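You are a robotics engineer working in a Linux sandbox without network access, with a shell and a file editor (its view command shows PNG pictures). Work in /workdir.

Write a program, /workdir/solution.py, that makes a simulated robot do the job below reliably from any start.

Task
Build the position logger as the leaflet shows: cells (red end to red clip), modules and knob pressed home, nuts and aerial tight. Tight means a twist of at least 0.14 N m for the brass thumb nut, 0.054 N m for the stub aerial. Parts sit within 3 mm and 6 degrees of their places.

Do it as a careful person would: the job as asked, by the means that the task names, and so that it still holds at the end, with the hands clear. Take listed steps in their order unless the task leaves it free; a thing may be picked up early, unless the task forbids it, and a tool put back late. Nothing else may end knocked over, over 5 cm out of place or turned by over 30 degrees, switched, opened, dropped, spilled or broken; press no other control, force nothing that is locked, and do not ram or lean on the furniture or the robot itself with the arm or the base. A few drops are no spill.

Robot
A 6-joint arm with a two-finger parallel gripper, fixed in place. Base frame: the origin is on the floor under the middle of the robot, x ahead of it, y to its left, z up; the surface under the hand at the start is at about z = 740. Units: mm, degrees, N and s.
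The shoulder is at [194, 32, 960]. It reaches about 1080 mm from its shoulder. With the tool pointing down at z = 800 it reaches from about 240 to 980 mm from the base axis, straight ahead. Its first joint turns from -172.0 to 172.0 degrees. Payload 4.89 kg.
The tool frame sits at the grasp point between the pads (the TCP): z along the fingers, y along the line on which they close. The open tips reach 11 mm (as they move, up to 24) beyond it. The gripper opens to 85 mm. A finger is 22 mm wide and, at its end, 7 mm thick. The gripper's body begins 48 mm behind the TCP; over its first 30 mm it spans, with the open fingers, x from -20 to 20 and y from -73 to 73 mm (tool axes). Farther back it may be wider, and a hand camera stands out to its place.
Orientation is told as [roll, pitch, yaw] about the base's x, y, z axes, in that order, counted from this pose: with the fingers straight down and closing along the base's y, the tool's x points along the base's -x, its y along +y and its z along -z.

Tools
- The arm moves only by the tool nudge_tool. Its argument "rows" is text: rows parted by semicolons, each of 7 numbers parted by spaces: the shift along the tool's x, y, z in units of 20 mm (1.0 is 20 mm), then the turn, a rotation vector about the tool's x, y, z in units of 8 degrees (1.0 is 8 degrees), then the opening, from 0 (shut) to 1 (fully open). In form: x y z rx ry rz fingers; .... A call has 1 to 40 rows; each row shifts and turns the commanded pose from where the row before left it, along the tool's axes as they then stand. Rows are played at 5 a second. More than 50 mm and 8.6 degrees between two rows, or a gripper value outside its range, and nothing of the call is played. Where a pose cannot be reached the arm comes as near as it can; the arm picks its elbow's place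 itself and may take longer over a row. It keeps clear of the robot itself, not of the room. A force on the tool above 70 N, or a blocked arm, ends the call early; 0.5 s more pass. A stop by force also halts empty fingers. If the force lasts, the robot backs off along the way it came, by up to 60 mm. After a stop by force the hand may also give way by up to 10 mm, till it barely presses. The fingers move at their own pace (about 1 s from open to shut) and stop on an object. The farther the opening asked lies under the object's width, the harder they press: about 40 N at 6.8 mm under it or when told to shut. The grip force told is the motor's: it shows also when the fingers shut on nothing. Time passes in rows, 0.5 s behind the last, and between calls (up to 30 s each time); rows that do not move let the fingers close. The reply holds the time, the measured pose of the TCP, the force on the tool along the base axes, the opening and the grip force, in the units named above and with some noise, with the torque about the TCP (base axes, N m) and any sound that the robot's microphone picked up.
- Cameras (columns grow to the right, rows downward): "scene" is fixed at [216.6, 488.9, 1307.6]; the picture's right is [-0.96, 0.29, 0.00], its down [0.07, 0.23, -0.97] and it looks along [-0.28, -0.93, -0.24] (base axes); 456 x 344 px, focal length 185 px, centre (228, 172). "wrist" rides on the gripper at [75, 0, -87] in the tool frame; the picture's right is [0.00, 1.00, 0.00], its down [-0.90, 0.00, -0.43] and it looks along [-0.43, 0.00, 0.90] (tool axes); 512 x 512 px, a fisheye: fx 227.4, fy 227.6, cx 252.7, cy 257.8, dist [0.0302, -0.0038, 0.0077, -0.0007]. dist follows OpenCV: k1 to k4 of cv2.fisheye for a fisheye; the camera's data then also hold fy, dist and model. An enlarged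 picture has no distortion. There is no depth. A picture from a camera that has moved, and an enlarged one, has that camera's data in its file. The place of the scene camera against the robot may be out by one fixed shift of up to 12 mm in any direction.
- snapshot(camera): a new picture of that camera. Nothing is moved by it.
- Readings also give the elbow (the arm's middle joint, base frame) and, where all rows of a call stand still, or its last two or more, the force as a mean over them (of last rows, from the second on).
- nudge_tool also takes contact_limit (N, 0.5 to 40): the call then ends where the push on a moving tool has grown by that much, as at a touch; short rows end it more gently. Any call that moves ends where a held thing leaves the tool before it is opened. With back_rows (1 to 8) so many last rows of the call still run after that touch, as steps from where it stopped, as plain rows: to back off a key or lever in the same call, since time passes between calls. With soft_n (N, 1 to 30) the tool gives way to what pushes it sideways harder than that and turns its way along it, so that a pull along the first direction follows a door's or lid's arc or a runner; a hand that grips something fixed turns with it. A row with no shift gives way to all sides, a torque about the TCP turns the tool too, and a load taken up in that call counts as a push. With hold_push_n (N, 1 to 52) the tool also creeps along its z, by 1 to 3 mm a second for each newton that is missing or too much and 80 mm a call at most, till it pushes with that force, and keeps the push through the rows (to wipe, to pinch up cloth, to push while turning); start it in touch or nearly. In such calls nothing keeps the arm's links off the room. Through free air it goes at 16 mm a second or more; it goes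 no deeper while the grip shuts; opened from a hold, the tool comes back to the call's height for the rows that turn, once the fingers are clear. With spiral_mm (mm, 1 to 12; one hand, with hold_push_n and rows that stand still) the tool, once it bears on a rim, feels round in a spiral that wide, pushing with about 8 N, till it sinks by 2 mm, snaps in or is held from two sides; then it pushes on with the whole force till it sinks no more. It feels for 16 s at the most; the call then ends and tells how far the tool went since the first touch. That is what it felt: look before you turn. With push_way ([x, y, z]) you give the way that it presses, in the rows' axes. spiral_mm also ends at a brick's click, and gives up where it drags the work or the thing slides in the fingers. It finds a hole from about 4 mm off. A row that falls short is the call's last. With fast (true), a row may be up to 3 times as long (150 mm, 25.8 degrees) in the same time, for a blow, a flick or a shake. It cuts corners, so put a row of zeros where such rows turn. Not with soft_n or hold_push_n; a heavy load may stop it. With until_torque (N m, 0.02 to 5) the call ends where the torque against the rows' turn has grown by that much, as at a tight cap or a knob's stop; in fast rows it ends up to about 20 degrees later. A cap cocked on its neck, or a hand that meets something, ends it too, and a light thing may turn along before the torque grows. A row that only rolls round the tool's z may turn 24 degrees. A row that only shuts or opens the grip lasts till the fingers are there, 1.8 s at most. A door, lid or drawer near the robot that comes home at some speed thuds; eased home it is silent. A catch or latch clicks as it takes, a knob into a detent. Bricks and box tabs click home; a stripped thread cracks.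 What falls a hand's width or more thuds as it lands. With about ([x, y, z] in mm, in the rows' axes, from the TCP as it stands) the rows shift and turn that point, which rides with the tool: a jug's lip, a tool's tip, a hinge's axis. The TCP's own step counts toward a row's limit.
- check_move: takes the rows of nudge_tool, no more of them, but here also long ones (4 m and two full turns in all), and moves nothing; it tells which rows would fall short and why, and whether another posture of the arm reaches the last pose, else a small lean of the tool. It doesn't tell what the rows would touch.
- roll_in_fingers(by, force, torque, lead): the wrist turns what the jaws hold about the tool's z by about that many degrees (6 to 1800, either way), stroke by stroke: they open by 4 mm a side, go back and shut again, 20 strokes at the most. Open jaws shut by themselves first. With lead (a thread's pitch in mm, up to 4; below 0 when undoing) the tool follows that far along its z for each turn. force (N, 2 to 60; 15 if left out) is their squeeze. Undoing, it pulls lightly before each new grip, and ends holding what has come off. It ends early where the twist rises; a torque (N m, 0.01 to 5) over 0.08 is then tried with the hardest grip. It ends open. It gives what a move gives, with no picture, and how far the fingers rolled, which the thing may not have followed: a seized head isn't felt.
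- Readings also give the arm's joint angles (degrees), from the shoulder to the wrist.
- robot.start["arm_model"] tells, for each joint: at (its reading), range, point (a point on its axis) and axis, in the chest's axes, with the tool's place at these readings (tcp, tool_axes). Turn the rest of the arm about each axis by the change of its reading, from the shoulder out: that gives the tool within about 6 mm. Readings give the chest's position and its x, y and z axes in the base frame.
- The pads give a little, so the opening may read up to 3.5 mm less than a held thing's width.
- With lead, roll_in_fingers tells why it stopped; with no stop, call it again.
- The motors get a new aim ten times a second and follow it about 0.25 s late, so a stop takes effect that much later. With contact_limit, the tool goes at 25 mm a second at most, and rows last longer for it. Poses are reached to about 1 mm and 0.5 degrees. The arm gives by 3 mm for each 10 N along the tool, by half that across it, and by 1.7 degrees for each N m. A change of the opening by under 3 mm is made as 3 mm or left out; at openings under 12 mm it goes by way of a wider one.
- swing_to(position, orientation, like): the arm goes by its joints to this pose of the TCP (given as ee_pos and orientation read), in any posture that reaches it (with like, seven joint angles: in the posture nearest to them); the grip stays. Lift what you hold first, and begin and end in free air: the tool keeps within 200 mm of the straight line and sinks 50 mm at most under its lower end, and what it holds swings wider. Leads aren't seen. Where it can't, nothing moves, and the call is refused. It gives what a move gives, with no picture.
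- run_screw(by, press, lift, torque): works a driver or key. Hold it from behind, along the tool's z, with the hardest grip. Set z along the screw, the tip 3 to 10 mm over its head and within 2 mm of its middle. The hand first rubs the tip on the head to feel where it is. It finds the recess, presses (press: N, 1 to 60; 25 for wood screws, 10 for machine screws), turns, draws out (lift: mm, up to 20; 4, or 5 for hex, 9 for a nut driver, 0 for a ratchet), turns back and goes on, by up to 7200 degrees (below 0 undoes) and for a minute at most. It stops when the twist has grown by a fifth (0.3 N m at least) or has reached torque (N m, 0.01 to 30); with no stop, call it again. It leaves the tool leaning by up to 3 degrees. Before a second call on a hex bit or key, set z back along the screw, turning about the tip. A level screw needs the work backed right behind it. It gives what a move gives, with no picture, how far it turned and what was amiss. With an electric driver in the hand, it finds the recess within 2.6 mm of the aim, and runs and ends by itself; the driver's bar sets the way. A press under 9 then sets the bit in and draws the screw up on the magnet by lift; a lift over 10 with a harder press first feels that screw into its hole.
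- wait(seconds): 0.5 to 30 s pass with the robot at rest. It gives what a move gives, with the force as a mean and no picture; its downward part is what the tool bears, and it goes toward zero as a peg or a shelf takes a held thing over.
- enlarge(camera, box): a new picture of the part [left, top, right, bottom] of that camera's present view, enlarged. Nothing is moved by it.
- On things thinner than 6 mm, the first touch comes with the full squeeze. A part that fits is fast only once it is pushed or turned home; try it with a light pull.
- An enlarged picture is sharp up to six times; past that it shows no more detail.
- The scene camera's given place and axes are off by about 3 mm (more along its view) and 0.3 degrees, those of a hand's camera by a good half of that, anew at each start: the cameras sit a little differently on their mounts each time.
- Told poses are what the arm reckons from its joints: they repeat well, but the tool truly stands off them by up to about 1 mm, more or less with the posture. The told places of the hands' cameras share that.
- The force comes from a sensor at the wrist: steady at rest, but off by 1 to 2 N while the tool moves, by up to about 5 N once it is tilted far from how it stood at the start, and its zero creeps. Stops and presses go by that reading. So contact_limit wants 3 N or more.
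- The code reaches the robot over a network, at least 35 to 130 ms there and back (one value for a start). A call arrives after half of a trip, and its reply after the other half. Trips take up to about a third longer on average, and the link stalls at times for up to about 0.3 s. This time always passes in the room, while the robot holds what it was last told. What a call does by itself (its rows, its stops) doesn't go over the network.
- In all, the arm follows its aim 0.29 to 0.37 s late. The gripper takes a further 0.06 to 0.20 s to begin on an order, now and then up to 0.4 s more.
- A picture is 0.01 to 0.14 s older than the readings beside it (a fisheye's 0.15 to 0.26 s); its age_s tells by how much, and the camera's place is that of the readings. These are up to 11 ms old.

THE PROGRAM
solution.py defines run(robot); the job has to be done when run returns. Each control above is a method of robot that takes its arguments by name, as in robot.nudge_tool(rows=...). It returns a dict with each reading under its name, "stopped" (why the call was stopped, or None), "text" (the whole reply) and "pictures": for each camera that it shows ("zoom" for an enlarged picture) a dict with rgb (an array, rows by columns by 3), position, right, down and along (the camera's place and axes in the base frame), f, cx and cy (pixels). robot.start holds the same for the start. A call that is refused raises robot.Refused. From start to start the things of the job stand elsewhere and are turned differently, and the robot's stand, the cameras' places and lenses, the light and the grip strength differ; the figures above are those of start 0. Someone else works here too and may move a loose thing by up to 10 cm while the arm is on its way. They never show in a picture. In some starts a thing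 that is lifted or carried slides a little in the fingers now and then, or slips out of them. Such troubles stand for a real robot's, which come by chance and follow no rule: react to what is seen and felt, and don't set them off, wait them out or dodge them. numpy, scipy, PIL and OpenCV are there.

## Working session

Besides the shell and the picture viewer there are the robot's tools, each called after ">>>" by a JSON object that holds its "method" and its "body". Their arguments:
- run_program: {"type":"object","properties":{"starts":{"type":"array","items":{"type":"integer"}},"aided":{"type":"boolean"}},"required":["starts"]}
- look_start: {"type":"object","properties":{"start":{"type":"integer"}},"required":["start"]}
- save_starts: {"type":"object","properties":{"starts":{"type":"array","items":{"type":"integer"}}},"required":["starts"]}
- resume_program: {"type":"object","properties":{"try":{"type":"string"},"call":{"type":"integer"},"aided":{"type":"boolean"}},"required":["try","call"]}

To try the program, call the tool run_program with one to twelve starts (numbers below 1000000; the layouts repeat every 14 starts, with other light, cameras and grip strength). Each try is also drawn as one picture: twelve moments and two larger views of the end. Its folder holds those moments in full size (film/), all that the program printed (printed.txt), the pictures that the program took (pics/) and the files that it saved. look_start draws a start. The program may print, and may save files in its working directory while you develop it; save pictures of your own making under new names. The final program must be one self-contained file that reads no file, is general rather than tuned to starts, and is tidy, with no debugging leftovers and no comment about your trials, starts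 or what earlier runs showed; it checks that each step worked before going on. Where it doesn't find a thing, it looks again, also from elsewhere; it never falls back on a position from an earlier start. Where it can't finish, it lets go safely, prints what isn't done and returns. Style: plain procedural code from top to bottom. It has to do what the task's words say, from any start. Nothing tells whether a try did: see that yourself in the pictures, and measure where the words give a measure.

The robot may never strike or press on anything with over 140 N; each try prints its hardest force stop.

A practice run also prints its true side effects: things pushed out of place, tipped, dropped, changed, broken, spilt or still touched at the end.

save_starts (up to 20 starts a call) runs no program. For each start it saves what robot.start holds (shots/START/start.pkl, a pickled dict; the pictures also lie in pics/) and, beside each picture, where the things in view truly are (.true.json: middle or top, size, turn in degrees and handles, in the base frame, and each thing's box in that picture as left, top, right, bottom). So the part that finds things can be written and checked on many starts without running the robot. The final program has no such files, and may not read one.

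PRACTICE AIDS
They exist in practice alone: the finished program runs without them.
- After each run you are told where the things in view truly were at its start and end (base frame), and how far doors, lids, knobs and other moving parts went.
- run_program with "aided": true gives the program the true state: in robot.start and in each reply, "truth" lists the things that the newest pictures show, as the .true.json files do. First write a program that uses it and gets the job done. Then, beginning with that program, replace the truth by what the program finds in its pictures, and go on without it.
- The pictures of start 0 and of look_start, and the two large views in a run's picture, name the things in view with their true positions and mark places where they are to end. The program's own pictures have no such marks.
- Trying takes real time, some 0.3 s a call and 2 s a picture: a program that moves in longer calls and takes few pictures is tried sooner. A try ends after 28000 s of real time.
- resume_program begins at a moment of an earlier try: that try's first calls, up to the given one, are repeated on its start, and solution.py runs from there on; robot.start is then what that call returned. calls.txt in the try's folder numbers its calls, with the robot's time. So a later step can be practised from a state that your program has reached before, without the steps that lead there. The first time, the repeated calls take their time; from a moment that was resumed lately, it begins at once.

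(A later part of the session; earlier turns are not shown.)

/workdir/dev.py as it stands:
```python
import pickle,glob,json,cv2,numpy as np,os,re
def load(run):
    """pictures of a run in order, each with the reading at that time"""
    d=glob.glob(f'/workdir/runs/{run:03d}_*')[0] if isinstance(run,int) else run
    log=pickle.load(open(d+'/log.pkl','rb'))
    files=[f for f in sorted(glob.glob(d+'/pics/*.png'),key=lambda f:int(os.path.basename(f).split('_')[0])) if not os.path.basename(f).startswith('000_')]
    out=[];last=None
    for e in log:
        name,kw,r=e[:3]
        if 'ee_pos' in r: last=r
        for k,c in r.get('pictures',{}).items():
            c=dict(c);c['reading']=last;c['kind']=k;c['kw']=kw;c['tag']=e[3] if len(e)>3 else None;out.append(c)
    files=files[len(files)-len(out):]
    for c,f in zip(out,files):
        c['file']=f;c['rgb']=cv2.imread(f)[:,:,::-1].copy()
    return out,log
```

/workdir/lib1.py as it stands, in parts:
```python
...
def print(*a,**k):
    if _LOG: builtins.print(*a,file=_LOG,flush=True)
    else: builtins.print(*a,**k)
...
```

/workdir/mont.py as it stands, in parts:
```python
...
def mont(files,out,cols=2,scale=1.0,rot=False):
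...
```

>>> {"method": "run_program", "body": {"starts": [1,2,3,5], "aided": true}}

```text
start 1: the program ran to its end; ended at 195 s after 145 calls; force stops 0; side effects: none; picture: runs/011_start1/film.png
truly, at the start (base frame, mm): white pillar middle [287.0, -417.0, 752.0], turned 9.0 degrees; white pillar middle [279.0, -507.0, 745.0], turned -88.0 degrees; white pillar middle [370.0, -507.0, 762.0], turned -54.0 degrees; clear cover middle [445.0, -245.0, 774.0], turned 0.0 degrees; yellow lithium cell middle [384.0, -390.0, 759.0], turned -90.0 degrees; yellow lithium cell middle [300.0, -359.0, 759.0], turned 86.0 degrees; controller module middle [409.0, -791.0, 748.0], turned 105.0 degrees; compass module middle [622.0, -685.0, 747.0], turned 168.0 degrees; receiver module middle [603.0, -598.0, 753.0], turned -64.0 degrees; charger module middle [514.0, -611.0, 757.0], turned -124.0 degrees; screen module middle [419.0, -729.0, 757.0], turned -111.0 degrees; encoder module middle [545.0, -774.0, 754.0], turned -107.0 degrees; brass thumb nut middle [266.0, -539.0, 747.0], turned -45.0 degrees; brass thumb nut middle [276.0, -298.0, 750.0], turned -89.0 degrees; brass thumb nut middle [332.0, -456.0, 757.0], turned -79.0 degrees; brass thumb nut middle [282.0, -600.0, 747.0], turned 33.0 degrees
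truly, at the end (base frame, mm): white pillar middle [287.0, -417.0, 752.0], turned 9.0 degrees; white pillar middle [279.0, -507.0, 745.0], turned -88.0 degrees; white pillar middle [370.0, -507.0, 762.0], turned -54.0 degrees; clear cover middle [445.0, -245.0, 774.0], turned 0.0 degrees; yellow lithium cell middle [384.0, -390.0, 759.0], turned -90.0 degrees; yellow lithium cell middle [300.0, -359.0, 759.0], turned 86.0 degrees; controller module middle [409.0, -791.0, 748.0], turned 105.0 degrees; compass module middle [622.0, -685.0, 747.0], turned 168.0 degrees; receiver module middle [603.0, -598.0, 753.0], turned -64.0 degrees; charger module middle [514.0, -611.0, 757.0], turned -124.0 degrees; screen module middle [419.0, -729.0, 757.0], turned -111.0 degrees; encoder module middle [545.0, -774.0, 754.0], turned -107.0 degrees; brass thumb nut middle [266.0, -539.0, 747.0], turned -45.0 degrees; brass thumb nut middle [276.0, -298.0, 750.0], turned -89.0 degrees; brass thumb nut middle [332.0, -456.0, 757.0], turned -79.0 degrees; brass thumb nut middle [282.0, -600.0, 747.0], turned 33.0 degrees

start 2: the program ran to its end; ended at 201 s after 151 calls; force stops 0; side effects: none; picture: runs/011_start2/film.png
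truly, at the start (base frame, mm): white pillar middle [379.0, -469.0, 762.0], turned 83.0 degrees; white pillar middle [378.0, -440.0, 762.0], turned 37.0 degrees; white pillar middle [323.0, -401.0, 762.0], turned -145.0 degrees; white pillar middle [326.0, -628.0, 762.0], turned 180.0 degrees; clear cover middle [445.0, -195.0, 774.0], turned 0.0 degrees; yellow lithium cell middle [384.0, -340.0, 759.0], turned -90.0 degrees; yellow lithium cell middle [338.0, -340.0, 759.0], turned 90.0 degrees; controller module middle [609.0, -672.0, 747.0], turned -116.0 degrees; compass module middle [464.0, -542.0, 757.0], turned 102.0 degrees; receiver module middle [284.0, -623.0, 748.0], turned 37.0 degrees; radio module middle [435.0, -732.0, 747.0], turned -134.0 degrees; charger module middle [606.0, -601.0, 749.0], turned -9.0 degrees; screen module middle [600.0, -728.0, 747.0], turned 36.0 degrees; encoder module middle [501.0, -625.0, 759.0], turned -70.0 degrees; brass thumb nut middle [275.0, -282.0, 750.0], turned -87.0 degrees; brass thumb nut middle [277.0, -432.0, 750.0], turned -89.0 degrees
truly, at the end (base frame, mm): white pillar middle [379.0, -469.0, 762.0], turned 83.0 degrees; white pillar middle [378.0, -440.0, 762.0], turned 37.0 degrees; white pillar middle [323.0, -401.0, 762.0], turned -145.0 degrees; clear cover middle [445.0, -195.0, 774.0], turned 0.0 degrees; yellow lithium cell middle [384.0, -340.0, 759.0], turned -90.0 degrees; yellow lithium cell middle [338.0, -340.0, 759.0], turned 90.0 degrees; controller module middle [609.0, -672.0, 747.0], turned -116.0 degrees; compass module middle [464.0, -542.0, 757.0], turned 102.0 degrees; charger module middle [606.0, -601.0, 749.0], turned -9.0 degrees; screen module middle [600.0, -728.0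, 747.0], turned 36.0 degrees; encoder module middle [501.0, -625.0, 759.0], turned -70.0 degrees; brass thumb nut middle [275.0, -282.0, 750.0], turned -87.0 degrees; brass thumb nut middle [277.0, -432.0, 750.0], turned -89.0 degrees; brass thumb nut middle [318.0, -484.0, 757.0], turned -137.0 degrees; black knob middle [267.0, -541.0, 748.0], turned -86.0 degrees; logger fixture board middle [445.0, -410.0, 751.0], turned -90.0 degrees

start 3: the program ran to its end; ended at 185 s after 139 calls; force stops 0; side effects: none; picture: runs/011_start3/film.png
truly, at the start (base frame, mm): white pillar middle [339.0, -157.0, 752.0], turned 11.0 degrees; white pillar middle [354.0, -116.0, 762.0], turned -18.0 degrees; white pillar middle [337.0, -243.0, 752.0], turned 117.0 degrees; white pillar middle [592.0, -513.0, 762.0], turned 165.0 degrees; clear cover middle [495.0, -95.0, 774.0], turned 0.0 degrees; yellow lithium cell middle [434.0, -240.0, 759.0], turned -90.0 degrees; yellow lithium cell middle [388.0, -240.0, 759.0], turned 90.0 degrees; controller module middle [571.0, -628.0, 748.0], turned 15.0 degrees; compass module middle [577.0, -445.0, 757.0], turned -136.0 degrees; receiver module middle [658.0, -489.0, 748.0], turned -124.0 degrees; radio module middle [579.0, -574.0, 757.0], turned -125.0 degrees; charger module middle [316.0, -425.0, 747.0], turned -1.0 degrees; screen module middle [655.0, -582.0, 747.0], turned 86.0 degrees; encoder module middle [463.0, -646.0, 749.0], turned -20.0 degrees; brass thumb nut middle [444.0, -323.0, 757.0], turned -62.0 degrees; brass thumb nut middle [325.0, -213.0, 750.0], turned 93.0 degrees
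truly, at the end (base frame, mm): white pillar middle [339.0, -157.0, 752.0], turned 11.0 degrees; white pillar middle [354.0, -116.0, 762.0], turned -18.0 degrees; white pillar middle [337.0, -243.0, 752.0], turned 117.0 degrees; white pillar middle [592.0, -513.0, 762.0], turned 165.0 degrees; clear cover middle [495.0, -95.0, 774.0], turned 0.0 degrees; yellow lithium cell middle [434.0, -240.0, 759.0], turned -90.0 degrees; yellow lithium cell middle [388.0, -240.0, 759.0], turned 90.0 degrees; controller module middle [571.0, -628.0, 748.0], turned 15.0 degrees; compass module middle [577.0, -445.0, 757.0], turned -136.0 degrees; receiver module middle [658.0, -489.0, 748.0], turned -124.0 degrees; radio module middle [579.0, -574.0, 757.0], turned -125.0 degrees; charger module middle [316.0, -425.0, 747.0], turned -1.0 degrees; screen module middle [655.0, -582.0, 747.0], turned 86.0 degrees; encoder module middle [463.0, -646.0, 749.0], turned -20.0 degrees; brass thumb nut middle [444.0, -323.0, 757.0], turned -62.0 degrees; brass thumb nut middle [325.0, -213.0, 750.0], turned 93.0 degrees

start 5: the program ran to its end; ended at 195 s after 139 calls; force stops 0; side effects: none; picture: runs/011_start5/film.png
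truly, at the start (base frame, mm): white pillar middle [469.0, -428.0, 762.0], turned -97.0 degrees; clear cover middle [595.0, -145.0, 774.0], turned 0.0 degrees; yellow lithium cell middle [534.0, -290.0, 759.0], turned -90.0 degrees; yellow lithium cell middle [447.0, -255.0, 759.0], turned 6.0 degrees; controller module middle [700.0, -684.0, 747.0], turned 151.0 degrees; compass module middle [790.0, -590.0, 747.0], turned 119.0 degrees; receiver module middle [651.0, -534.0, 758.0], turned -74.0 degrees; radio module middle [524.0, -687.0, 747.0], turned 171.0 degrees; charger module middle [756.0, -478.0, 749.0], turned -160.0 degrees; screen module middle [589.0, -682.0, 753.0], turned -124.0 degrees; encoder module middle [610.0, -598.0, 759.0], turned 45.0 degrees; brass thumb nut middle [448.0, -349.0, 757.0], turned 35.0 degrees; brass thumb nut middle [492.0, -385.0, 757.0], turned 171.0 degrees; brass thumb nut middle [433.0, -624.0, 750.0], turned -88.0 degrees; black knob middle [515.0, -564.0, 758.0], turned -87.0 degrees; stub aerial middle [477.0, -540.0, 779.0], turned -90.0 degrees
truly, at the end (base frame, mm): clear cover middle [595.0, -145.0, 774.0], turned 0.0 degrees; controller module middle [700.0, -684.0, 747.0], turned 151.0 degrees; compass module middle [790.0, -590.0, 747.0], turned 119.0 degrees; receiver module middle [651.0, -534.0, 758.0], turned -74.0 degrees; radio module middle [524.0, -687.0, 747.0], turned 171.0 degrees; charger module middle [756.0, -478.0, 749.0], turned -160.0 degrees; screen module middle [589.0, -682.0, 753.0], turned -124.0 degrees; encoder module middle [610.0, -598.0, 759.0], turned 45.0 degrees; black knob middle [515.0, -564.0, 758.0], turned -87.0 degrees; yellow cloth middle [777.0, -807.0, 763.0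], its own corners [[871.0, -798.0, 741.0], [831.0, -860.0, 741.0], [723.0, -849.0, 741.0], [747.0, -712.0, 750.0]], 22% lying open; logger chassis middle [650.0, -360.0, 772.0], turned -90.0 degrees; logger fixture board middle [595.0, -360.0, 751.0], turned -90.0 degrees; logger leaflet middle [923.0, -294.0, 873.0], turned -90.0 degrees
```

```bash
cd /workdir; ls runs; for d in runs/01[1-4]*; do grep -E '^(board|done|no view)' $d/out.txt; ls $d/pics | wc -l; stat -c %y $d/log.pkl; done
```

```text
002_start1
003_start1
004_start1
005_start1
006_start1
007_start1
008_start0
009_start0
010_start0
011_start1
011_start2
011_start3
011_start5
board [ 500. -460.    0.] 0 13:56:52
done 194.5 13:59:18
150
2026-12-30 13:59:18.041321161 +0000
board [ 500. -410.    0.] 0 13:56:52
done 201.3 13:59:24
156
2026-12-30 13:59:24.245931282 +0000
board [ 550. -310.    0.] 0 13:56:52
done 185.0 13:59:13
144
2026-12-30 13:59:13.066013528 +0000
board [ 650. -360.    0.] 0 13:56:52
done 194.3 13:59:16
144
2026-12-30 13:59:16.060754026 +0000
```

>>> {"method": "run_program", "body": {"starts": [0,4,6,7,8,9,10,11,12,13], "aided": true}}

```text
start 0: the program ran to its end; ended at 196 s after 151 calls; force stops 0; side effects: none; picture: runs/012_start0/film.png
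truly, at the start (base frame, mm): white pillar middle [459.0, -579.0, 762.0], turned 53.0 degrees; white pillar middle [406.0, -520.0, 762.0], turned 140.0 degrees; white pillar middle [347.0, -558.0, 762.0], turned -159.0 degrees; white pillar middle [469.0, -718.0, 762.0], turned -96.0 degrees; clear cover middle [495.0, -295.0, 774.0], turned 0.0 degrees; yellow lithium cell middle [434.0, -440.0, 759.0], turned -90.0 degrees; yellow lithium cell middle [366.0, -371.0, 759.0], turned -95.0 degrees; controller module middle [423.0, -850.0, 748.0], turned 93.0 degrees; compass module middle [590.0, -646.0, 757.0], turned 101.0 degrees; radio module middle [552.0, -815.0, 757.0], turned 127.0 degrees; charger module middle [636.0, -669.0, 757.0], turned -116.0 degrees; screen module middle [499.0, -764.0, 757.0], turned -149.0 degrees; encoder module middle [504.0, -842.0, 749.0], turned 17.0 degrees; brass thumb nut middle [351.0, -458.0, 757.0], turned 123.0 degrees; brass thumb nut middle [395.0, -485.0, 757.0], turned -178.0 degrees; brass thumb nut middle [397.0, -575.0, 757.0], turned -50.0 degrees
truly, at the end (base frame, mm): white pillar middle [459.0, -579.0, 762.0], turned 53.0 degrees; white pillar middle [406.0, -520.0, 762.0], turned 140.0 degrees; white pillar middle [347.0, -558.0, 762.0], turned -159.0 degrees; white pillar middle [469.0, -718.0, 762.0], turned -96.0 degrees; clear cover middle [495.0, -295.0, 774.0], turned 0.0 degrees; yellow lithium cell middle [434.0, -440.0, 759.0], turned -90.0 degrees; yellow lithium cell middle [366.0, -371.0, 759.0], turned -95.0 degrees; controller module middle [423.0, -850.0, 748.0], turned 93.0 degrees; compass module middle [590.0, -646.0, 757.0], turned 101.0 degrees; receiver module middle [509.0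, -674.0, 758.0], turned -11.0 degrees; radio module middle [552.0, -815.0, 757.0], turned 127.0 degrees; encoder module middle [504.0, -842.0, 749.0], turned 17.0 degrees; brass thumb nut middle [397.0, -575.0, 757.0], turned -50.0 degrees; brass thumb nut middle [354.0, -839.0, 750.0], turned 0.0 degrees; black knob middle [322.0, -624.0, 748.0], turned -42.0 degrees; stub aerial middle [377.0, -690.0, 779.0], turned -90.0 degrees

start 4: the program ran to its end; ended at 184 s after 139 calls; force stops 0; side effects: none; picture: runs/012_start4/film.png
truly, at the start (base frame, mm): white pillar middle [328.0, -503.0, 745.0], turned -93.0 degrees; white pillar middle [364.0, -299.0, 762.0], turned 81.0 degrees; white pillar middle [454.0, -339.0, 762.0], turned -79.0 degrees; white pillar middle [357.0, -736.0, 762.0], turned 176.0 degrees; clear cover middle [495.0, -245.0, 774.0], turned 0.0 degrees; yellow lithium cell middle [434.0, -390.0, 759.0], turned -90.0 degrees; yellow lithium cell middle [388.0, -390.0, 759.0], turned 90.0 degrees; controller module middle [553.0, -789.0, 748.0], turned 23.0 degrees; compass module middle [693.0, -733.0, 747.0], turned -104.0 degrees; receiver module middle [355.0, -700.0, 758.0], turned 180.0 degrees; radio module middle [481.0, -745.0, 757.0], turned -119.0 degrees; charger module middle [333.0, -602.0, 747.0], turned -134.0 degrees; screen module middle [416.0, -762.0, 757.0], turned -53.0 degrees; encoder module middle [562.0, -709.0, 759.0], turned 49.0 degrees; brass thumb nut middle [448.0, -502.0, 757.0], turned -38.0 degrees; brass thumb nut middle [349.0, -376.0, 757.0], turned 74.0 degrees
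truly, at the end (base frame, mm): clear cover middle [495.0, -245.0, 774.0], turned 0.0 degrees; yellow lithium cell middle [434.0, -390.0, 759.0], turned -90.0 degrees; yellow lithium cell middle [388.0, -390.0, 759.0], turned 90.0 degrees; controller module middle [553.0, -789.0, 748.0], turned 23.0 degrees; compass module middle [693.0, -733.0, 747.0], turned -104.0 degrees; radio module middle [481.0, -745.0, 757.0], turned -119.0 degrees; encoder module middle [562.0, -709.0, 759.0], turned 49.0 degrees; black knob middle [591.0, -669.0, 758.0], turned 94.0 degrees; yellow cloth middle [677.0, -908.0, 763.0], its own corners [[770.0, -898.0, 741.0], [731.0, -961.0, 741.0], [622.0, -949.0, 741.0], [647.0, -812.0, 750.0]], 22% lying open; logger chassis middle [550.0, -460.0, 772.0], turned -90.0 degrees; logger fixture board middle [495.0, -460.0, 751.0], turned -90.0 degrees; logger leaflet middle [828.0, -415.0, 873.0], turned -108.0 degrees; servo box middle [585.0, -1160.0, 757.0], turned -87.0 degrees

start 6: the program ran to its end; ended at 201 s after 145 calls; force stops 0; side effects: none; picture: runs/012_start6/film.png
truly, at the start (base frame, mm): white pillar middle [354.0, -428.0, 762.0], turned 56.0 degrees; white pillar middle [457.0, -405.0, 762.0], turned 39.0 degrees; white pillar middle [447.0, -454.0, 762.0], turned 127.0 degrees; white pillar middle [673.0, -522.0, 752.0], turned -25.0 degrees; clear cover middle [495.0, -195.0, 774.0], turned 0.0 degrees; yellow lithium cell middle [434.0, -340.0, 759.0], turned -90.0 degrees; yellow lithium cell middle [353.0, -254.0, 759.0], turned -114.0 degrees; controller module middle [623.0, -707.0, 758.0], turned 106.0 degrees; receiver module middle [365.0, -634.0, 758.0], turned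 99.0 degrees; radio module middle [576.0, -641.0, 757.0], turned -85.0 degrees; charger module middle [317.0, -580.0, 747.0], turned 138.0 degrees; screen module middle [544.0, -740.0, 747.0], turned 3.0 degrees; encoder module middle [483.0, -742.0, 756.0], turned -44.0 degrees; brass thumb nut middle [349.0, -391.0, 757.0], turned 155.0 degrees; brass thumb nut middle [331.0, -338.0, 750.0], turned 100.0 degrees; brass thumb nut middle [387.0, -316.0, 757.0], turned -135.0 degrees
truly, at the end (base frame, mm): white pillar middle [354.0, -428.0, 762.0], turned 56.0 degrees; white pillar middle [457.0, -405.0, 762.0], turned 39.0 degrees; white pillar middle [447.0, -454.0, 762.0], turned 127.0 degrees; white pillar middle [673.0, -522.0, 752.0], turned -25.0 degrees; clear cover middle [495.0, -195.0, 774.0], turned 0.0 degrees; yellow lithium cell middle [434.0, -340.0, 759.0], turned -90.0 degrees; yellow lithium cell middle [353.0, -254.0, 759.0], turned -114.0 degrees; controller module middle [623.0, -707.0, 758.0], turned 106.0 degrees; compass module middle [623.0, -602.0, 757.0], turned 158.0 degrees; radio module middle [576.0, -641.0, 757.0], turned -85.0 degrees; brass thumb nut middle [349.0, -391.0, 757.0], turned 155.0 degrees; brass thumb nut middle [331.0, -338.0, 750.0], turned 100.0 degrees; brass thumb nut middle [387.0, -316.0, 757.0], turned -135.0 degrees; brass thumb nut middle [348.0, -517.0, 757.0], turned -30.0 degrees; black knob middle [539.0, -601.0, 758.0], turned -120.0 degrees; logger fixture board middle [495.0, -410.0, 751.0], turned -90.0 degrees

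start 7: the program ran to its end; ended at 206 s after 145 calls; force stops 0; side effects: none; picture: runs/012_start7/film.png
truly, at the start (base frame, mm): white pillar middle [418.0, -602.0, 762.0], turned 14.0 degrees; white pillar middle [351.0, -587.0, 762.0], turned 78.0 degrees; clear cover middle [495.0, -295.0, 774.0], turned 0.0 degrees; yellow lithium cell middle [434.0, -440.0, 759.0], turned -90.0 degrees; yellow lithium cell middle [388.0, -440.0, 759.0], turned 90.0 degrees; controller module middle [574.0, -797.0, 758.0], turned -2.0 degrees; screen module middle [535.0, -755.0, 757.0], turned -90.0 degrees; encoder module middle [444.0, -843.0, 749.0], turned -99.0 degrees; brass thumb nut middle [383.0, -515.0, 757.0], turned -90.0 degrees; brass thumb nut middle [351.0, -427.0, 757.0], turned 98.0 degrees; brass thumb nut middle [383.0, -599.0, 757.0], turned -90.0 degrees; black knob middle [347.0, -749.0, 758.0], turned 156.0 degrees; stub aerial middle [377.0, -690.0, 779.0], turned -90.0 degrees
truly, at the end (base frame, mm): white pillar middle [568.0, -665.0, 762.0], turned 24.0 degrees; clear cover middle [495.0, -295.0, 774.0], turned 0.0 degrees; yellow lithium cell middle [388.0, -440.0, 759.0], turned 90.0 degrees; controller module middle [574.0, -797.0, 758.0], turned -2.0 degrees; compass module middle [576.0, -710.0, 757.0], turned 162.0 degrees; receiver module middle [634.0, -654.0, 758.0], turned -58.0 degrees; radio module middle [643.0, -833.0, 747.0], turned -135.0 degrees; charger module middle [507.0, -674.0, 757.0], turned 83.0 degrees; screen module middle [535.0, -755.0, 757.0], turned -90.0 degrees; encoder module middle [444.0, -843.0, 749.0], turned -99.0 degrees; yellow cloth middle [677.0, -957.0,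 763.0], its own corners [[771.0, -948.0, 741.0], [731.0, -1010.0, 741.0], [623.0, -999.0, 741.0], [647.0, -862.0, 750.0]], 22% lying open; logger chassis middle [550.0, -510.0, 772.0], turned -90.0 degrees; logger fixture board middle [495.0, -510.0, 751.0], turned -90.0 degrees; servo box middle [585.0, -1210.0, 757.0], turned -87.0 degrees

start 8: the program ran to its end; ended at 196 s after 151 calls; force stops 0; side effects: none; picture: runs/012_start8/film.png
truly, at the start (base frame, mm): white pillar middle [412.0, -428.0, 762.0], turned 158.0 degrees; white pillar middle [442.0, -450.0, 762.0], turned -96.0 degrees; white pillar middle [433.0, -499.0, 762.0], turned -90.0 degrees; white pillar middle [624.0, -577.0, 762.0], turned 91.0 degrees; clear cover middle [495.0, -195.0, 774.0], turned 0.0 degrees; yellow lithium cell middle [434.0, -340.0, 759.0], turned -90.0 degrees; yellow lithium cell middle [330.0, -367.0, 756.0], turned -166.0 degrees; controller module middle [642.0, -701.0, 758.0], turned 25.0 degrees; compass module middle [495.0, -539.0, 757.0], turned 174.0 degrees; receiver module middle [513.0, -594.0, 758.0], turned 126.0 degrees; radio module middle [464.0, -731.0, 747.0], turned 162.0 degrees; charger module middle [332.0, -549.0, 747.0], turned -157.0 degrees; screen module middle [622.0, -643.0, 757.0], turned -5.0 degrees; encoder module middle [588.0, -694.0, 759.0], turned -26.0 degrees; brass thumb nut middle [333.0, -257.0, 750.0], turned -101.0 degrees; brass thumb nut middle [383.0, -457.0, 757.0], turned -90.0 degrees
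truly, at the end (base frame, mm): white pillar middle [433.0, -499.0, 762.0], turned -90.0 degrees; white pillar middle [624.0, -577.0, 762.0], turned 91.0 degrees; clear cover middle [495.0, -195.0, 774.0], turned 0.0 degrees; yellow lithium cell middle [330.0, -367.0, 756.0], turned -166.0 degrees; controller module middle [642.0, -701.0, 758.0], turned 25.0 degrees; compass module middle [495.0, -539.0, 757.0], turned 174.0 degrees; receiver module middle [513.0, -594.0, 758.0], turned 126.0 degrees; radio module middle [464.0, -731.0, 747.0], turned 162.0 degrees; charger module middle [332.0, -549.0, 747.0], turned -157.0 degrees; screen module middle [622.0, -643.0, 757.0], turned -5.0 degrees; encoder module middle [588.0, -694.0, 759.0], turned -26.0 degrees; brass thumb nut middle [331.0, -649.0, 747.0], turned -62.0 degrees; black knob middle [659.0, -521.0, 748.0], turned 119.0 degrees; yellow cloth middle [677.0, -857.0, 763.0], its own corners [[771.0, -848.0, 741.0], [731.0, -910.0, 741.0], [623.0, -899.0, 741.0], [647.0, -762.0, 750.0]], 22% lying open; logger leaflet middle [811.0, -483.0, 873.0], turned -87.0 degrees; logger chassis middle [550.0, -410.0, 772.0], turned -90.0 degrees

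start 9: the program ran to its end; ended at 204 s after 157 calls; force stops 0; side effects: none; picture: runs/012_start9/film.png
truly, at the start (base frame, mm): white pillar middle [505.0, -386.0, 762.0], turned -167.0 degrees; white pillar middle [436.0, -424.0, 752.0], turned 69.0 degrees; white pillar middle [519.0, -433.0, 762.0], turned -80.0 degrees; white pillar middle [771.0, -601.0, 752.0], turned -37.0 degrees; clear cover middle [595.0, -195.0, 774.0], turned 0.0 degrees; yellow lithium cell middle [534.0, -340.0, 759.0], turned -90.0 degrees; yellow lithium cell middle [450.0, -316.0, 759.0], turned 55.0 degrees; controller module middle [683.0, -754.0, 748.0], turned -107.0 degrees; compass module middle [416.0, -594.0, 747.0], turned 35.0 degrees; receiver module middle [562.0, -594.0, 758.0], turned -86.0 degrees; radio module middle [763.0, -706.0, 747.0], turned 27.0 degrees; charger module middle [706.0, -611.0, 757.0], turned -44.0 degrees; screen module middle [594.0, -685.0, 757.0], turned 102.0 degrees; encoder module middle [525.0, -666.0, 759.0], turned 93.0 degrees; brass thumb nut middle [430.0, -457.0, 749.0], turned 112.0 degrees; brass thumb nut middle [483.0, -457.0, 757.0], turned -90.0 degrees
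truly, at the end (base frame, mm): white pillar middle [771.0, -601.0, 752.0], turned -37.0 degrees; clear cover middle [595.0, -195.0, 774.0], turned 0.0 degrees; yellow lithium cell middle [450.0, -316.0, 759.0], turned 55.0 degrees; controller module middle [683.0, -754.0, 748.0], turned -107.0 degrees; compass module middle [416.0, -594.0, 747.0], turned 35.0 degrees; receiver module middle [562.0, -594.0, 758.0], turned -86.0 degrees; radio module middle [763.0, -706.0, 747.0], turned 27.0 degrees; charger module middle [706.0, -611.0, 757.0], turned -44.0 degrees; screen module middle [594.0, -685.0, 757.0], turned 102.0 degrees; encoder module middle [525.0, -666.0, 759.0], turned 93.0 degrees; black knob middle [447.0, -647.0, 758.0], turned -74.0 degrees; stub aerial middle [477.0, -590.0, 779.0], turned -90.0 degrees; yellow cloth middle [777.0, -857.0, 763.0], its own corners [[871.0, -848.0, 741.0], [831.0, -910.0, 741.0], [723.0, -899.0, 741.0], [747.0, -762.0, 750.0]], 22% lying open; logger chassis middle [650.0, -410.0, 772.0], turned -90.0 degrees; logger fixture board middle [595.0, -410.0, 751.0], turned -90.0 degrees; logger leaflet middle [928.0, -407.0, 873.0], turned -86.0 degrees

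start 10: the program ran to its end; ended at 190 s after 151 calls; force stops 0; side effects: none; picture: runs/012_start10/film.png
truly, at the start (base frame, mm): white pillar middle [428.0, -497.0, 745.0], turned 93.0 degrees; white pillar middle [512.0, -436.0, 762.0], turned -112.0 degrees; white pillar middle [556.0, -424.0, 762.0], turned 142.0 degrees; white pillar middle [431.0, -571.0, 752.0], turned 72.0 degrees; clear cover middle [595.0, -195.0, 774.0], turned 0.0 degrees; yellow lithium cell middle [534.0, -340.0, 759.0], turned -90.0 degrees; yellow lithium cell middle [454.0, -318.0, 759.0], turned -75.0 degrees; controller module middle [762.0, -673.0, 748.0], turned -32.0 degrees; compass module middle [740.0, -616.0, 757.0], turned -113.0 degrees; receiver module middle [708.0, -546.0, 758.0], turned -152.0 degrees; radio module middle [578.0, -716.0, 757.0], turned 139.0 degrees; charger module middle [473.0, -715.0, 757.0], turned 163.0 degrees; screen module middle [700.0, -717.0, 757.0], turned -50.0 degrees; encoder module middle [648.0, -653.0, 761.0], turned 135.0 degrees; brass thumb nut middle [436.0, -386.0, 749.0], turned 60.0 degrees; brass thumb nut middle [484.0, -401.0, 757.0], turned 149.0 degrees
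truly, at the end (base frame, mm): white pillar middle [428.0, -497.0, 745.0], turned 93.0 degrees; white pillar middle [512.0, -436.0, 762.0], turned -112.0 degrees; white pillar middle [556.0, -424.0, 762.0], turned 142.0 degrees; clear cover middle [595.0, -195.0, 774.0], turned 0.0 degrees; yellow lithium cell middle [534.0, -340.0, 759.0], turned -90.0 degrees; yellow lithium cell middle [454.0, -318.0, 759.0], turned -75.0 degrees; controller module middle [762.0, -673.0, 748.0], turned -32.0 degrees; compass module middle [740.0, -616.0, 757.0], turned -113.0 degrees; receiver module middle [708.0, -546.0, 758.0], turned -152.0 degrees; radio module middle [578.0, -716.0, 757.0], turned 139.0 degrees; charger module middle [473.0, -715.0, 757.0], turned 163.0 degrees; screen module middle [700.0, -717.0, 757.0], turned -50.0 degrees; encoder module middle [648.0, -653.0, 761.0], turned 135.0 degrees; brass thumb nut middle [436.0, -386.0, 749.0], turned 60.0 degrees; brass thumb nut middle [484.0, -401.0, 757.0], turned 149.0 degrees; brass thumb nut middle [431.0, -434.0, 750.0], turned -173.0 degrees

start 11: the program ran to its end; ended at 193 s after 151 calls; force stops 0; side effects: none; picture: runs/012_start11/film.png
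truly, at the start (base frame, mm): white pillar middle [368.0, -387.0, 762.0], turned -55.0 degrees; white pillar middle [346.0, -500.0, 762.0], turned 10.0 degrees; white pillar middle [406.0, -546.0, 762.0], turned -92.0 degrees; white pillar middle [618.0, -645.0, 762.0], turned -42.0 degrees; clear cover middle [495.0, -295.0, 774.0], turned 0.0 degrees; yellow lithium cell middle [434.0, -440.0, 759.0], turned -90.0 degrees; yellow lithium cell middle [388.0, -440.0, 759.0], turned 90.0 degrees; controller module middle [433.0, -849.0, 748.0], turned 22.0 degrees; compass module middle [673.0, -687.0, 747.0], turned 56.0 degrees; receiver module middle [383.0, -729.0, 758.0], turned -93.0 degrees; radio module middle [387.0, -803.0, 757.0], turned -22.0 degrees; charger module middle [321.0, -679.0, 747.0], turned 7.0 degrees; screen module middle [659.0, -757.0, 747.0], turned 176.0 degrees; encoder module middle [634.0, -807.0, 759.0], turned 107.0 degrees; brass thumb nut middle [439.0, -572.0, 757.0], turned 121.0 degrees; brass thumb nut middle [335.0, -568.0, 749.0], turned 76.0 degrees
truly, at the end (base frame, mm): white pillar middle [368.0, -387.0, 762.0], turned -55.0 degrees; white pillar middle [346.0, -500.0, 762.0], turned 10.0 degrees; white pillar middle [406.0, -546.0, 762.0], turned -92.0 degrees; white pillar middle [618.0, -645.0, 762.0], turned -42.0 degrees; clear cover middle [495.0, -295.0, 774.0], turned 0.0 degrees; yellow lithium cell middle [434.0, -440.0, 759.0], turned -90.0 degrees; yellow lithium cell middle [388.0, -440.0, 759.0], turned 90.0 degrees; controller module middle [433.0, -849.0, 748.0], turned 22.0 degrees; compass module middle [673.0, -687.0, 747.0], turned 56.0 degrees; receiver module middle [383.0, -729.0,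 758.0], turned -93.0 degrees; radio module middle [387.0, -803.0, 757.0], turned -22.0 degrees; charger module middle [321.0, -679.0, 747.0], turned 7.0 degrees; screen module middle [659.0, -757.0, 747.0], turned 176.0 degrees; encoder module middle [634.0, -807.0, 759.0], turned 107.0 degrees; brass thumb nut middle [439.0, -572.0, 757.0], turned 121.0 degrees; brass thumb nut middle [335.0, -568.0, 749.0], turned 76.0 degrees

start 12: the program ran to its end; ended at 191 s after 139 calls; force stops 0; side effects: none; picture: runs/012_start12/film.png
truly, at the start (base frame, mm): white pillar middle [66.0, 709.0, 762.0], turned -145.0 degrees; white pillar middle [99.0, 643.0, 745.0], turned -45.0 degrees; white pillar middle [279.0, 557.0, 762.0], turned 3.0 degrees; white pillar middle [366.0, 416.0, 762.0], turned 72.0 degrees; clear cover middle [134.0, 849.0, 774.0], turned 45.0 degrees; yellow lithium cell middle [194.0, 703.0, 759.0], turned -45.0 degrees; yellow lithium cell middle [161.0, 670.0, 759.0], turned 135.0 degrees; controller module middle [481.0, 435.0, 752.0], turned -20.0 degrees; compass module middle [499.0, 734.0, 747.0], turned -145.0 degrees; receiver module middle [443.0, 638.0, 758.0], turned -17.0 degrees; radio module middle [577.0, 515.0, 747.0], turned -116.0 degrees; charger module middle [536.0, 676.0, 747.0], turned 159.0 degrees; screen module middle [454.0, 530.0, 757.0], turned -59.0 degrees; encoder module middle [423.0, 470.0, 759.0], turned -99.0 degrees; brass thumb nut middle [173.0, 604.0, 757.0], turned 57.0 degrees; brass thumb nut middle [129.0, 629.0, 749.0], turned -133.0 degrees
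truly, at the end (base frame, mm): white pillar middle [66.0, 709.0, 762.0], turned -145.0 degrees; white pillar middle [99.0, 643.0, 745.0], turned -45.0 degrees; clear cover middle [134.0, 849.0, 774.0], turned 45.0 degrees; yellow lithium cell middle [194.0, 703.0, 759.0], turned -45.0 degrees; yellow lithium cell middle [161.0, 670.0, 759.0], turned 135.0 degrees; screen module middle [454.0, 530.0, 757.0], turned -59.0 degrees; encoder module middle [423.0, 470.0, 759.0], turned -99.0 degrees; brass thumb nut middle [173.0, 604.0, 757.0], turned 57.0 degrees; brass thumb nut middle [129.0, 629.0, 749.0], turned -133.0 degrees; brass thumb nut middle [279.0, 650.0, 757.0], turned -126.0 degrees; logger fixture board middle [286.0, 696.0, 751.0], turned -45.0 degrees; logger chassis middle [325.0, 735.0, 772.0], turned -45.0 degrees; logger leaflet middle [527.0, 908.0, 873.0], turned -42.0 degrees

start 13: the program ran to its end; ended at 188 s after 139 calls; force stops 0; side effects: none; picture: runs/012_start13/film.png
truly, at the start (base frame, mm): white pillar middle [444.0, -441.0, 762.0], turned -72.0 degrees; white pillar middle [445.0, -329.0, 762.0], turned -150.0 degrees; white pillar middle [370.0, -214.0, 762.0], turned -39.0 degrees; white pillar middle [395.0, -566.0, 762.0], turned -108.0 degrees; clear cover middle [495.0, -145.0, 774.0], turned 0.0 degrees; yellow lithium cell middle [433.0, -267.0, 759.0], turned 104.0 degrees; yellow lithium cell middle [388.0, -290.0, 759.0], turned 90.0 degrees; controller module middle [628.0, -600.0, 758.0], turned 109.0 degrees; compass module middle [657.0, -485.0, 747.0], turned -17.0 degrees; receiver module middle [363.0, -665.0, 758.0], turned -106.0 degrees; radio module middle [503.0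, -679.0, 750.0], turned 64.0 degrees; charger module middle [458.0, -515.0, 757.0], turned 138.0 degrees; screen module middle [569.0, -640.0, 757.0], turned 175.0 degrees; encoder module middle [426.0, -659.0, 759.0], turned 121.0 degrees; brass thumb nut middle [383.0, -365.0, 757.0], turned -90.0 degrees; brass thumb nut middle [413.0, -445.0, 757.0], turned 169.0 degrees
truly, at the end (base frame, mm): white pillar middle [444.0, -441.0, 762.0], turned -72.0 degrees; white pillar middle [445.0, -329.0, 762.0], turned -150.0 degrees; clear cover middle [495.0, -145.0, 774.0], turned 0.0 degrees; controller module middle [628.0, -600.0, 758.0], turned 109.0 degrees; compass module middle [657.0, -485.0, 747.0], turned -17.0 degrees; receiver module middle [363.0, -665.0, 758.0], turned -106.0 degrees; radio module middle [503.0, -679.0, 750.0], turned 64.0 degrees; charger module middle [458.0, -515.0, 757.0], turned 138.0 degrees; screen module middle [569.0, -640.0, 757.0], turned 175.0 degrees; encoder module middle [426.0, -659.0, 759.0], turned 121.0 degrees; brass thumb nut middle [612.0, -514.0, 757.0], turned 108.0 degrees; logger chassis middle [550.0, -360.0, 772.0], turned -90.0 degrees; logger fixture board middle [495.0, -360.0, 751.0], turned -90.0 degrees; logger leaflet middle [822.0, -362.0, 873.0], turned -99.0 degrees; yellow cloth middle [677.0, -807.0, 763.0], its own corners [[771.0, -798.0, 741.0], [731.0, -860.0, 741.0], [623.0, -849.0, 741.0], [647.0, -712.0, 750.0]], 22% lying open
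```

```bash
cd /workdir; for d in runs/012*; do echo $d $(grep -E '^(board|done|no view)' $d/out.txt) $(ls $d/pics | wc -l); done; df -h . | tail -1; du -sh runs
```

```text
runs/012_start0 board [ 550. -510. 0.] 0 14:00:14 done 196.1 14:02:51 156
runs/012_start10 board [ 650. -410. 0.] 0 14:00:14 done 190.2 14:02:47 156
runs/012_start11 board [ 550. -510. 0.] 0 14:00:29 done 193.4 14:03:02 156
runs/012_start12 board [324.92 735.86 0. ] 45 13:59:59 done 191.1 14:02:30 144
runs/012_start13 board [ 550. -360. 0.] 0 14:00:30 done 187.9 14:02:57 144
runs/012_start4 board [ 550. -460. 0.] 0 14:00:12 done 183.8 14:02:38 144
runs/012_start6 board [ 550. -410. 0.] 0 13:59:58 done 200.5 14:02:37 150
runs/012_start7 board [ 550. -510. 0.] 0 13:59:58 done 205.6 14:02:39 150
runs/012_start8 board [ 550. -410. 0.] 0 13:59:58 done 195.9 14:02:35 156
runs/012_start9 board [ 650. -410. 0.] 0 14:00:13 done 203.8 14:02:58 162
/dev/vda        252G  1.9G   80G   3% /
457M	runs
```

```bash
cd /workdir
cat >> dev.py <<'E'
def data(s):
    d=(glob.glob(f'/workdir/runs/011_start{s}')+glob.glob(f'/workdir/runs/012_start{s}'))[0]
    return load(d)[0]
E
cat > t1.py <<'E'
from dev import *; from mont import mont
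P=data(2)
mont([c['rgb'][:,:,::-1] for c in P if c['tag'][0] in('top','board')],'v/a.png',3)
mont([c['rgb'][:,:,::-1] for c in P if c['tag'][0] in('survey',)],'v/b.png',5,0.75)
print({k:v for k,v in P[3].items() if k not in('rgb','reading')})
E
python3 t1.py
```

```text
{'position': array([ 465.2, -297.2, 1004.5]), 'right': array([ 0.9846,  0.1748, -0.0011]), 'down': array([ 0.1592, -0.8934,  0.4201]), 'along': array([ 0.0725, -0.4138, -0.9074]), 'f': 474.1, 'cx': 255.0, 'cy': 283.1, 'age_s': 0.176, 'kind': 'zoom', 'kw': {'camera': 'wrist', 'box': [148, 143, 358, 353]}, 'tag': ('board',), 'file': '/workdir/runs/011_start2/pics/008_zoom.png'}
```

View /workdir/v/a.png

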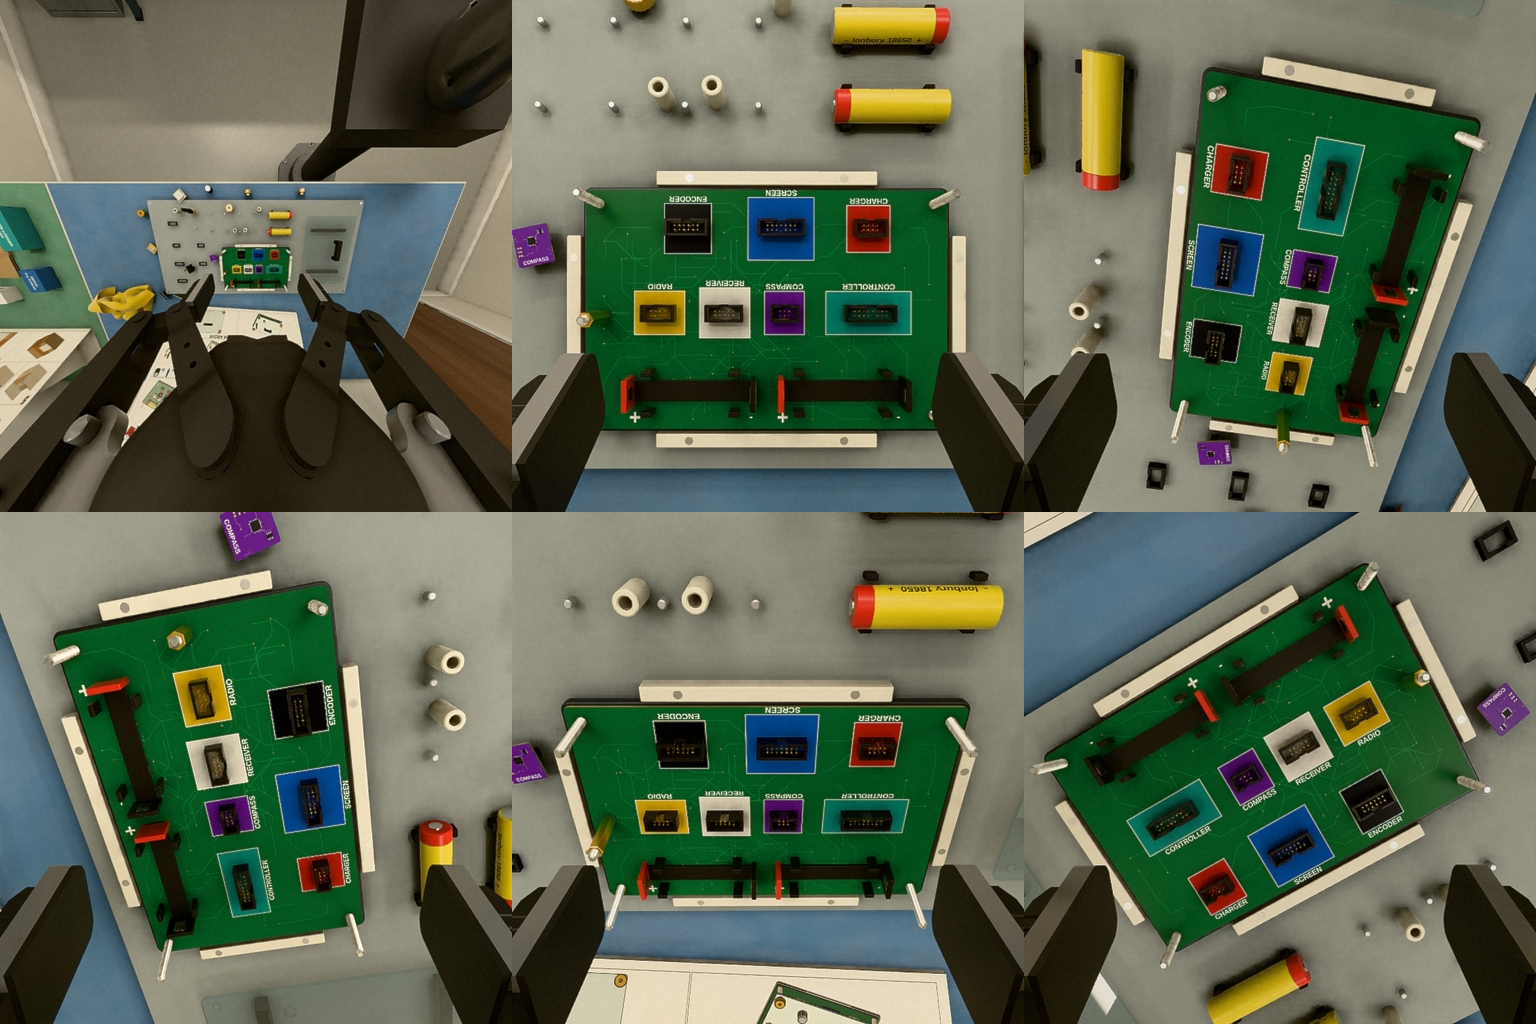

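View /workdir/v/b.png

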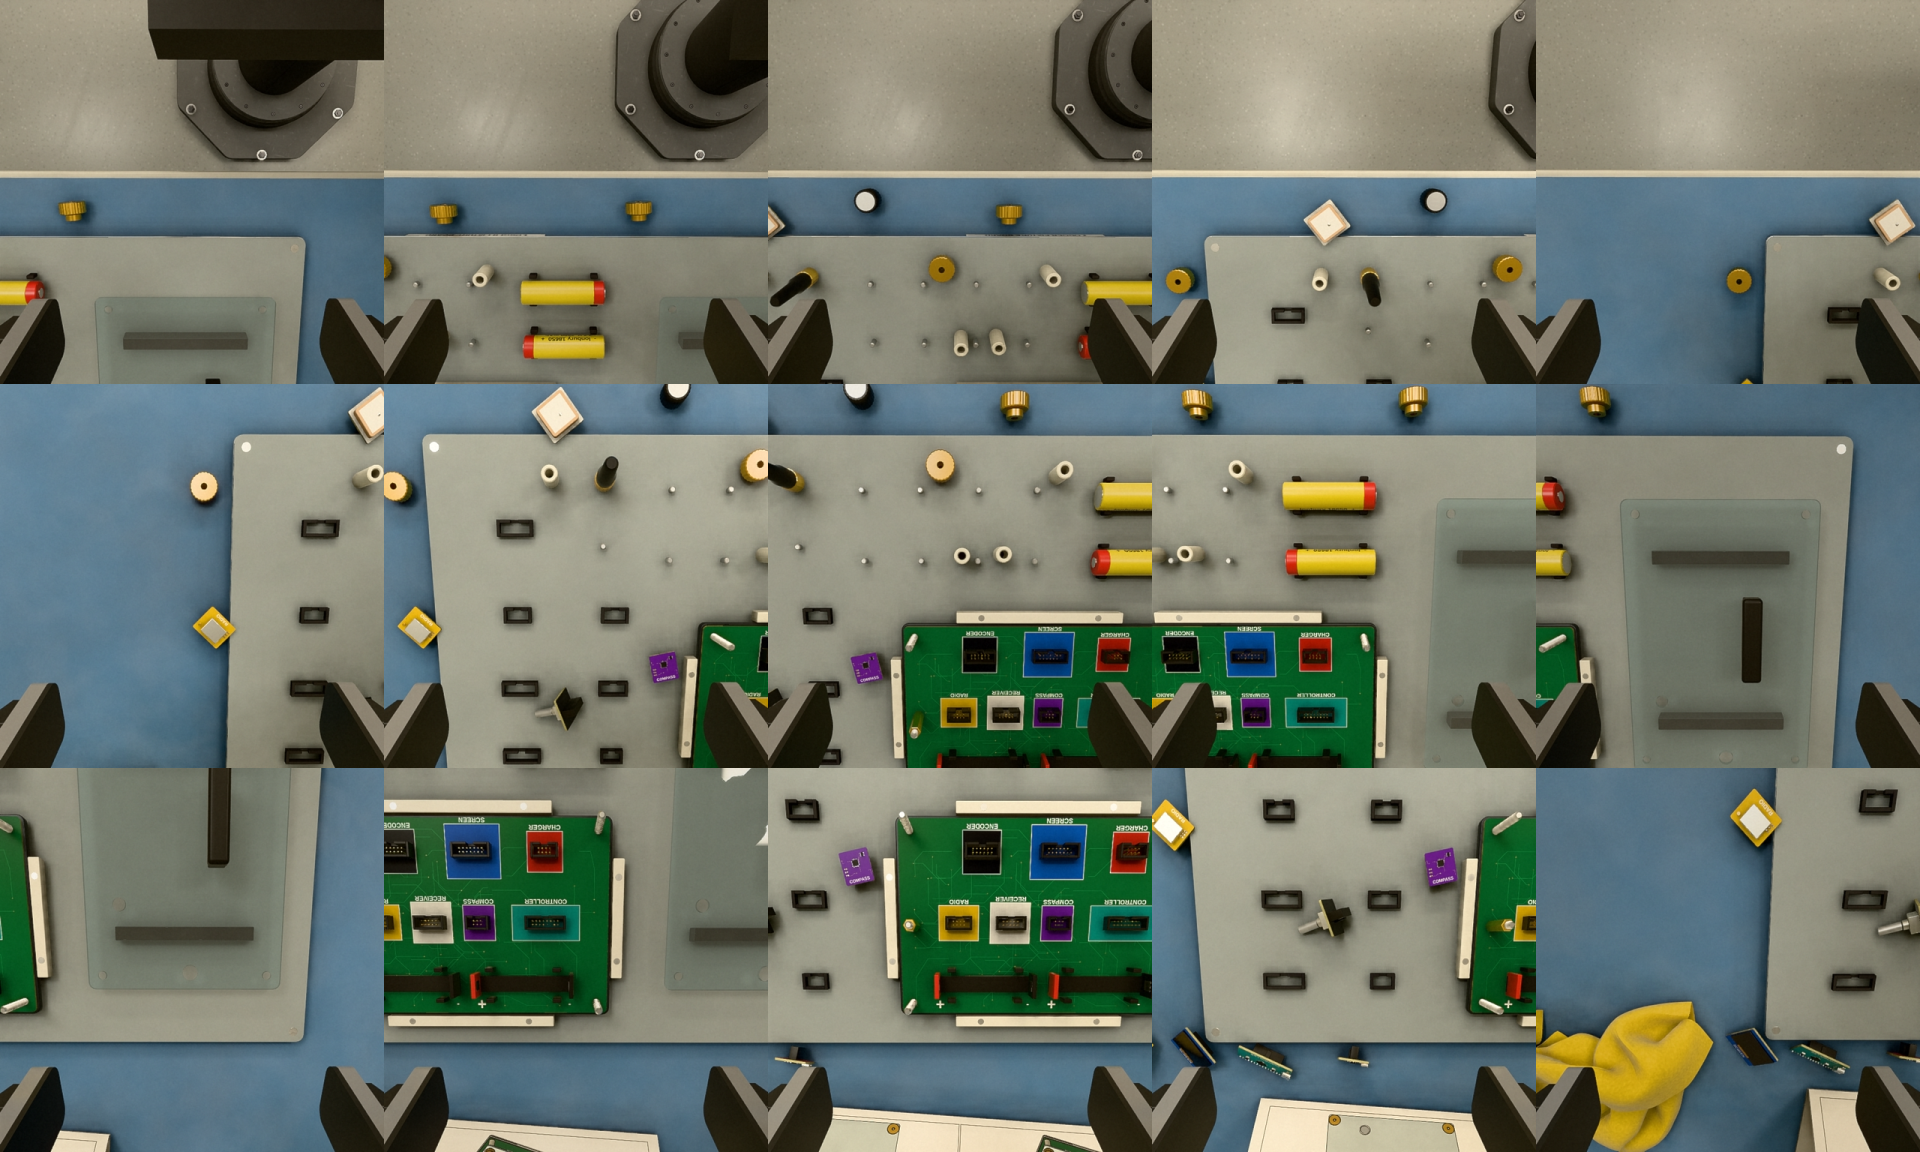

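```bash
cd /workdir; cat > cache.py <<'E'
from dev import *
import pickle
for s in range(14):
    P=data(s)
    for c in P:
        r=c.pop('reading'); c['ee']=np.array(r['ee_pos']); c['ori']=np.array(r['orientation']); c['joints']=r['joint angles']; c.pop('rgb')
    pickle.dump(P,open(f'v/d{s}.pkl','wb'))
E
python3 cache.py; cat >> dev.py <<'E'
def pics(s,kind=None,name=None):
    P=[c for c in pickle.load(open(f'/workdir/v/d{s}.pkl','rb')) if (kind is None or c['tag'][0]==kind) and (name is None or name in c['tag'][1]['name'])]
    for c in P: c['rgb']=cv2.imread(c['file'])[:,:,::-1].copy()
    return P
E
cat > t2.py <<'E'
from dev import *; from mont import mont
import sys
name=sys.argv[1]; h=int(sys.argv[2]); cols=int(sys.argv[3]); sc=float(sys.argv[4]); L=[int(a) for a in sys.argv[5:]] or range(14)
o=[]
for s in L:
  for nm in name.split(','):
    for c in pics(s,'part',nm):
        im=c['rgb'][256-h:256+h,256-h:256+h,::-1].copy(); t=c['tag'][1]
        cv2.putText(im,'%d y%d t%d'%(s,t['yaw'],t['tilt']),(2,12),0,0.45,(255,0,255),1); o.append(im)
mont(o,'v/a.png',cols,sc)
E
python3 t2.py encoder 150 6 1 0 1 2 4 6 9 10 12
```

```text
(no output)
```

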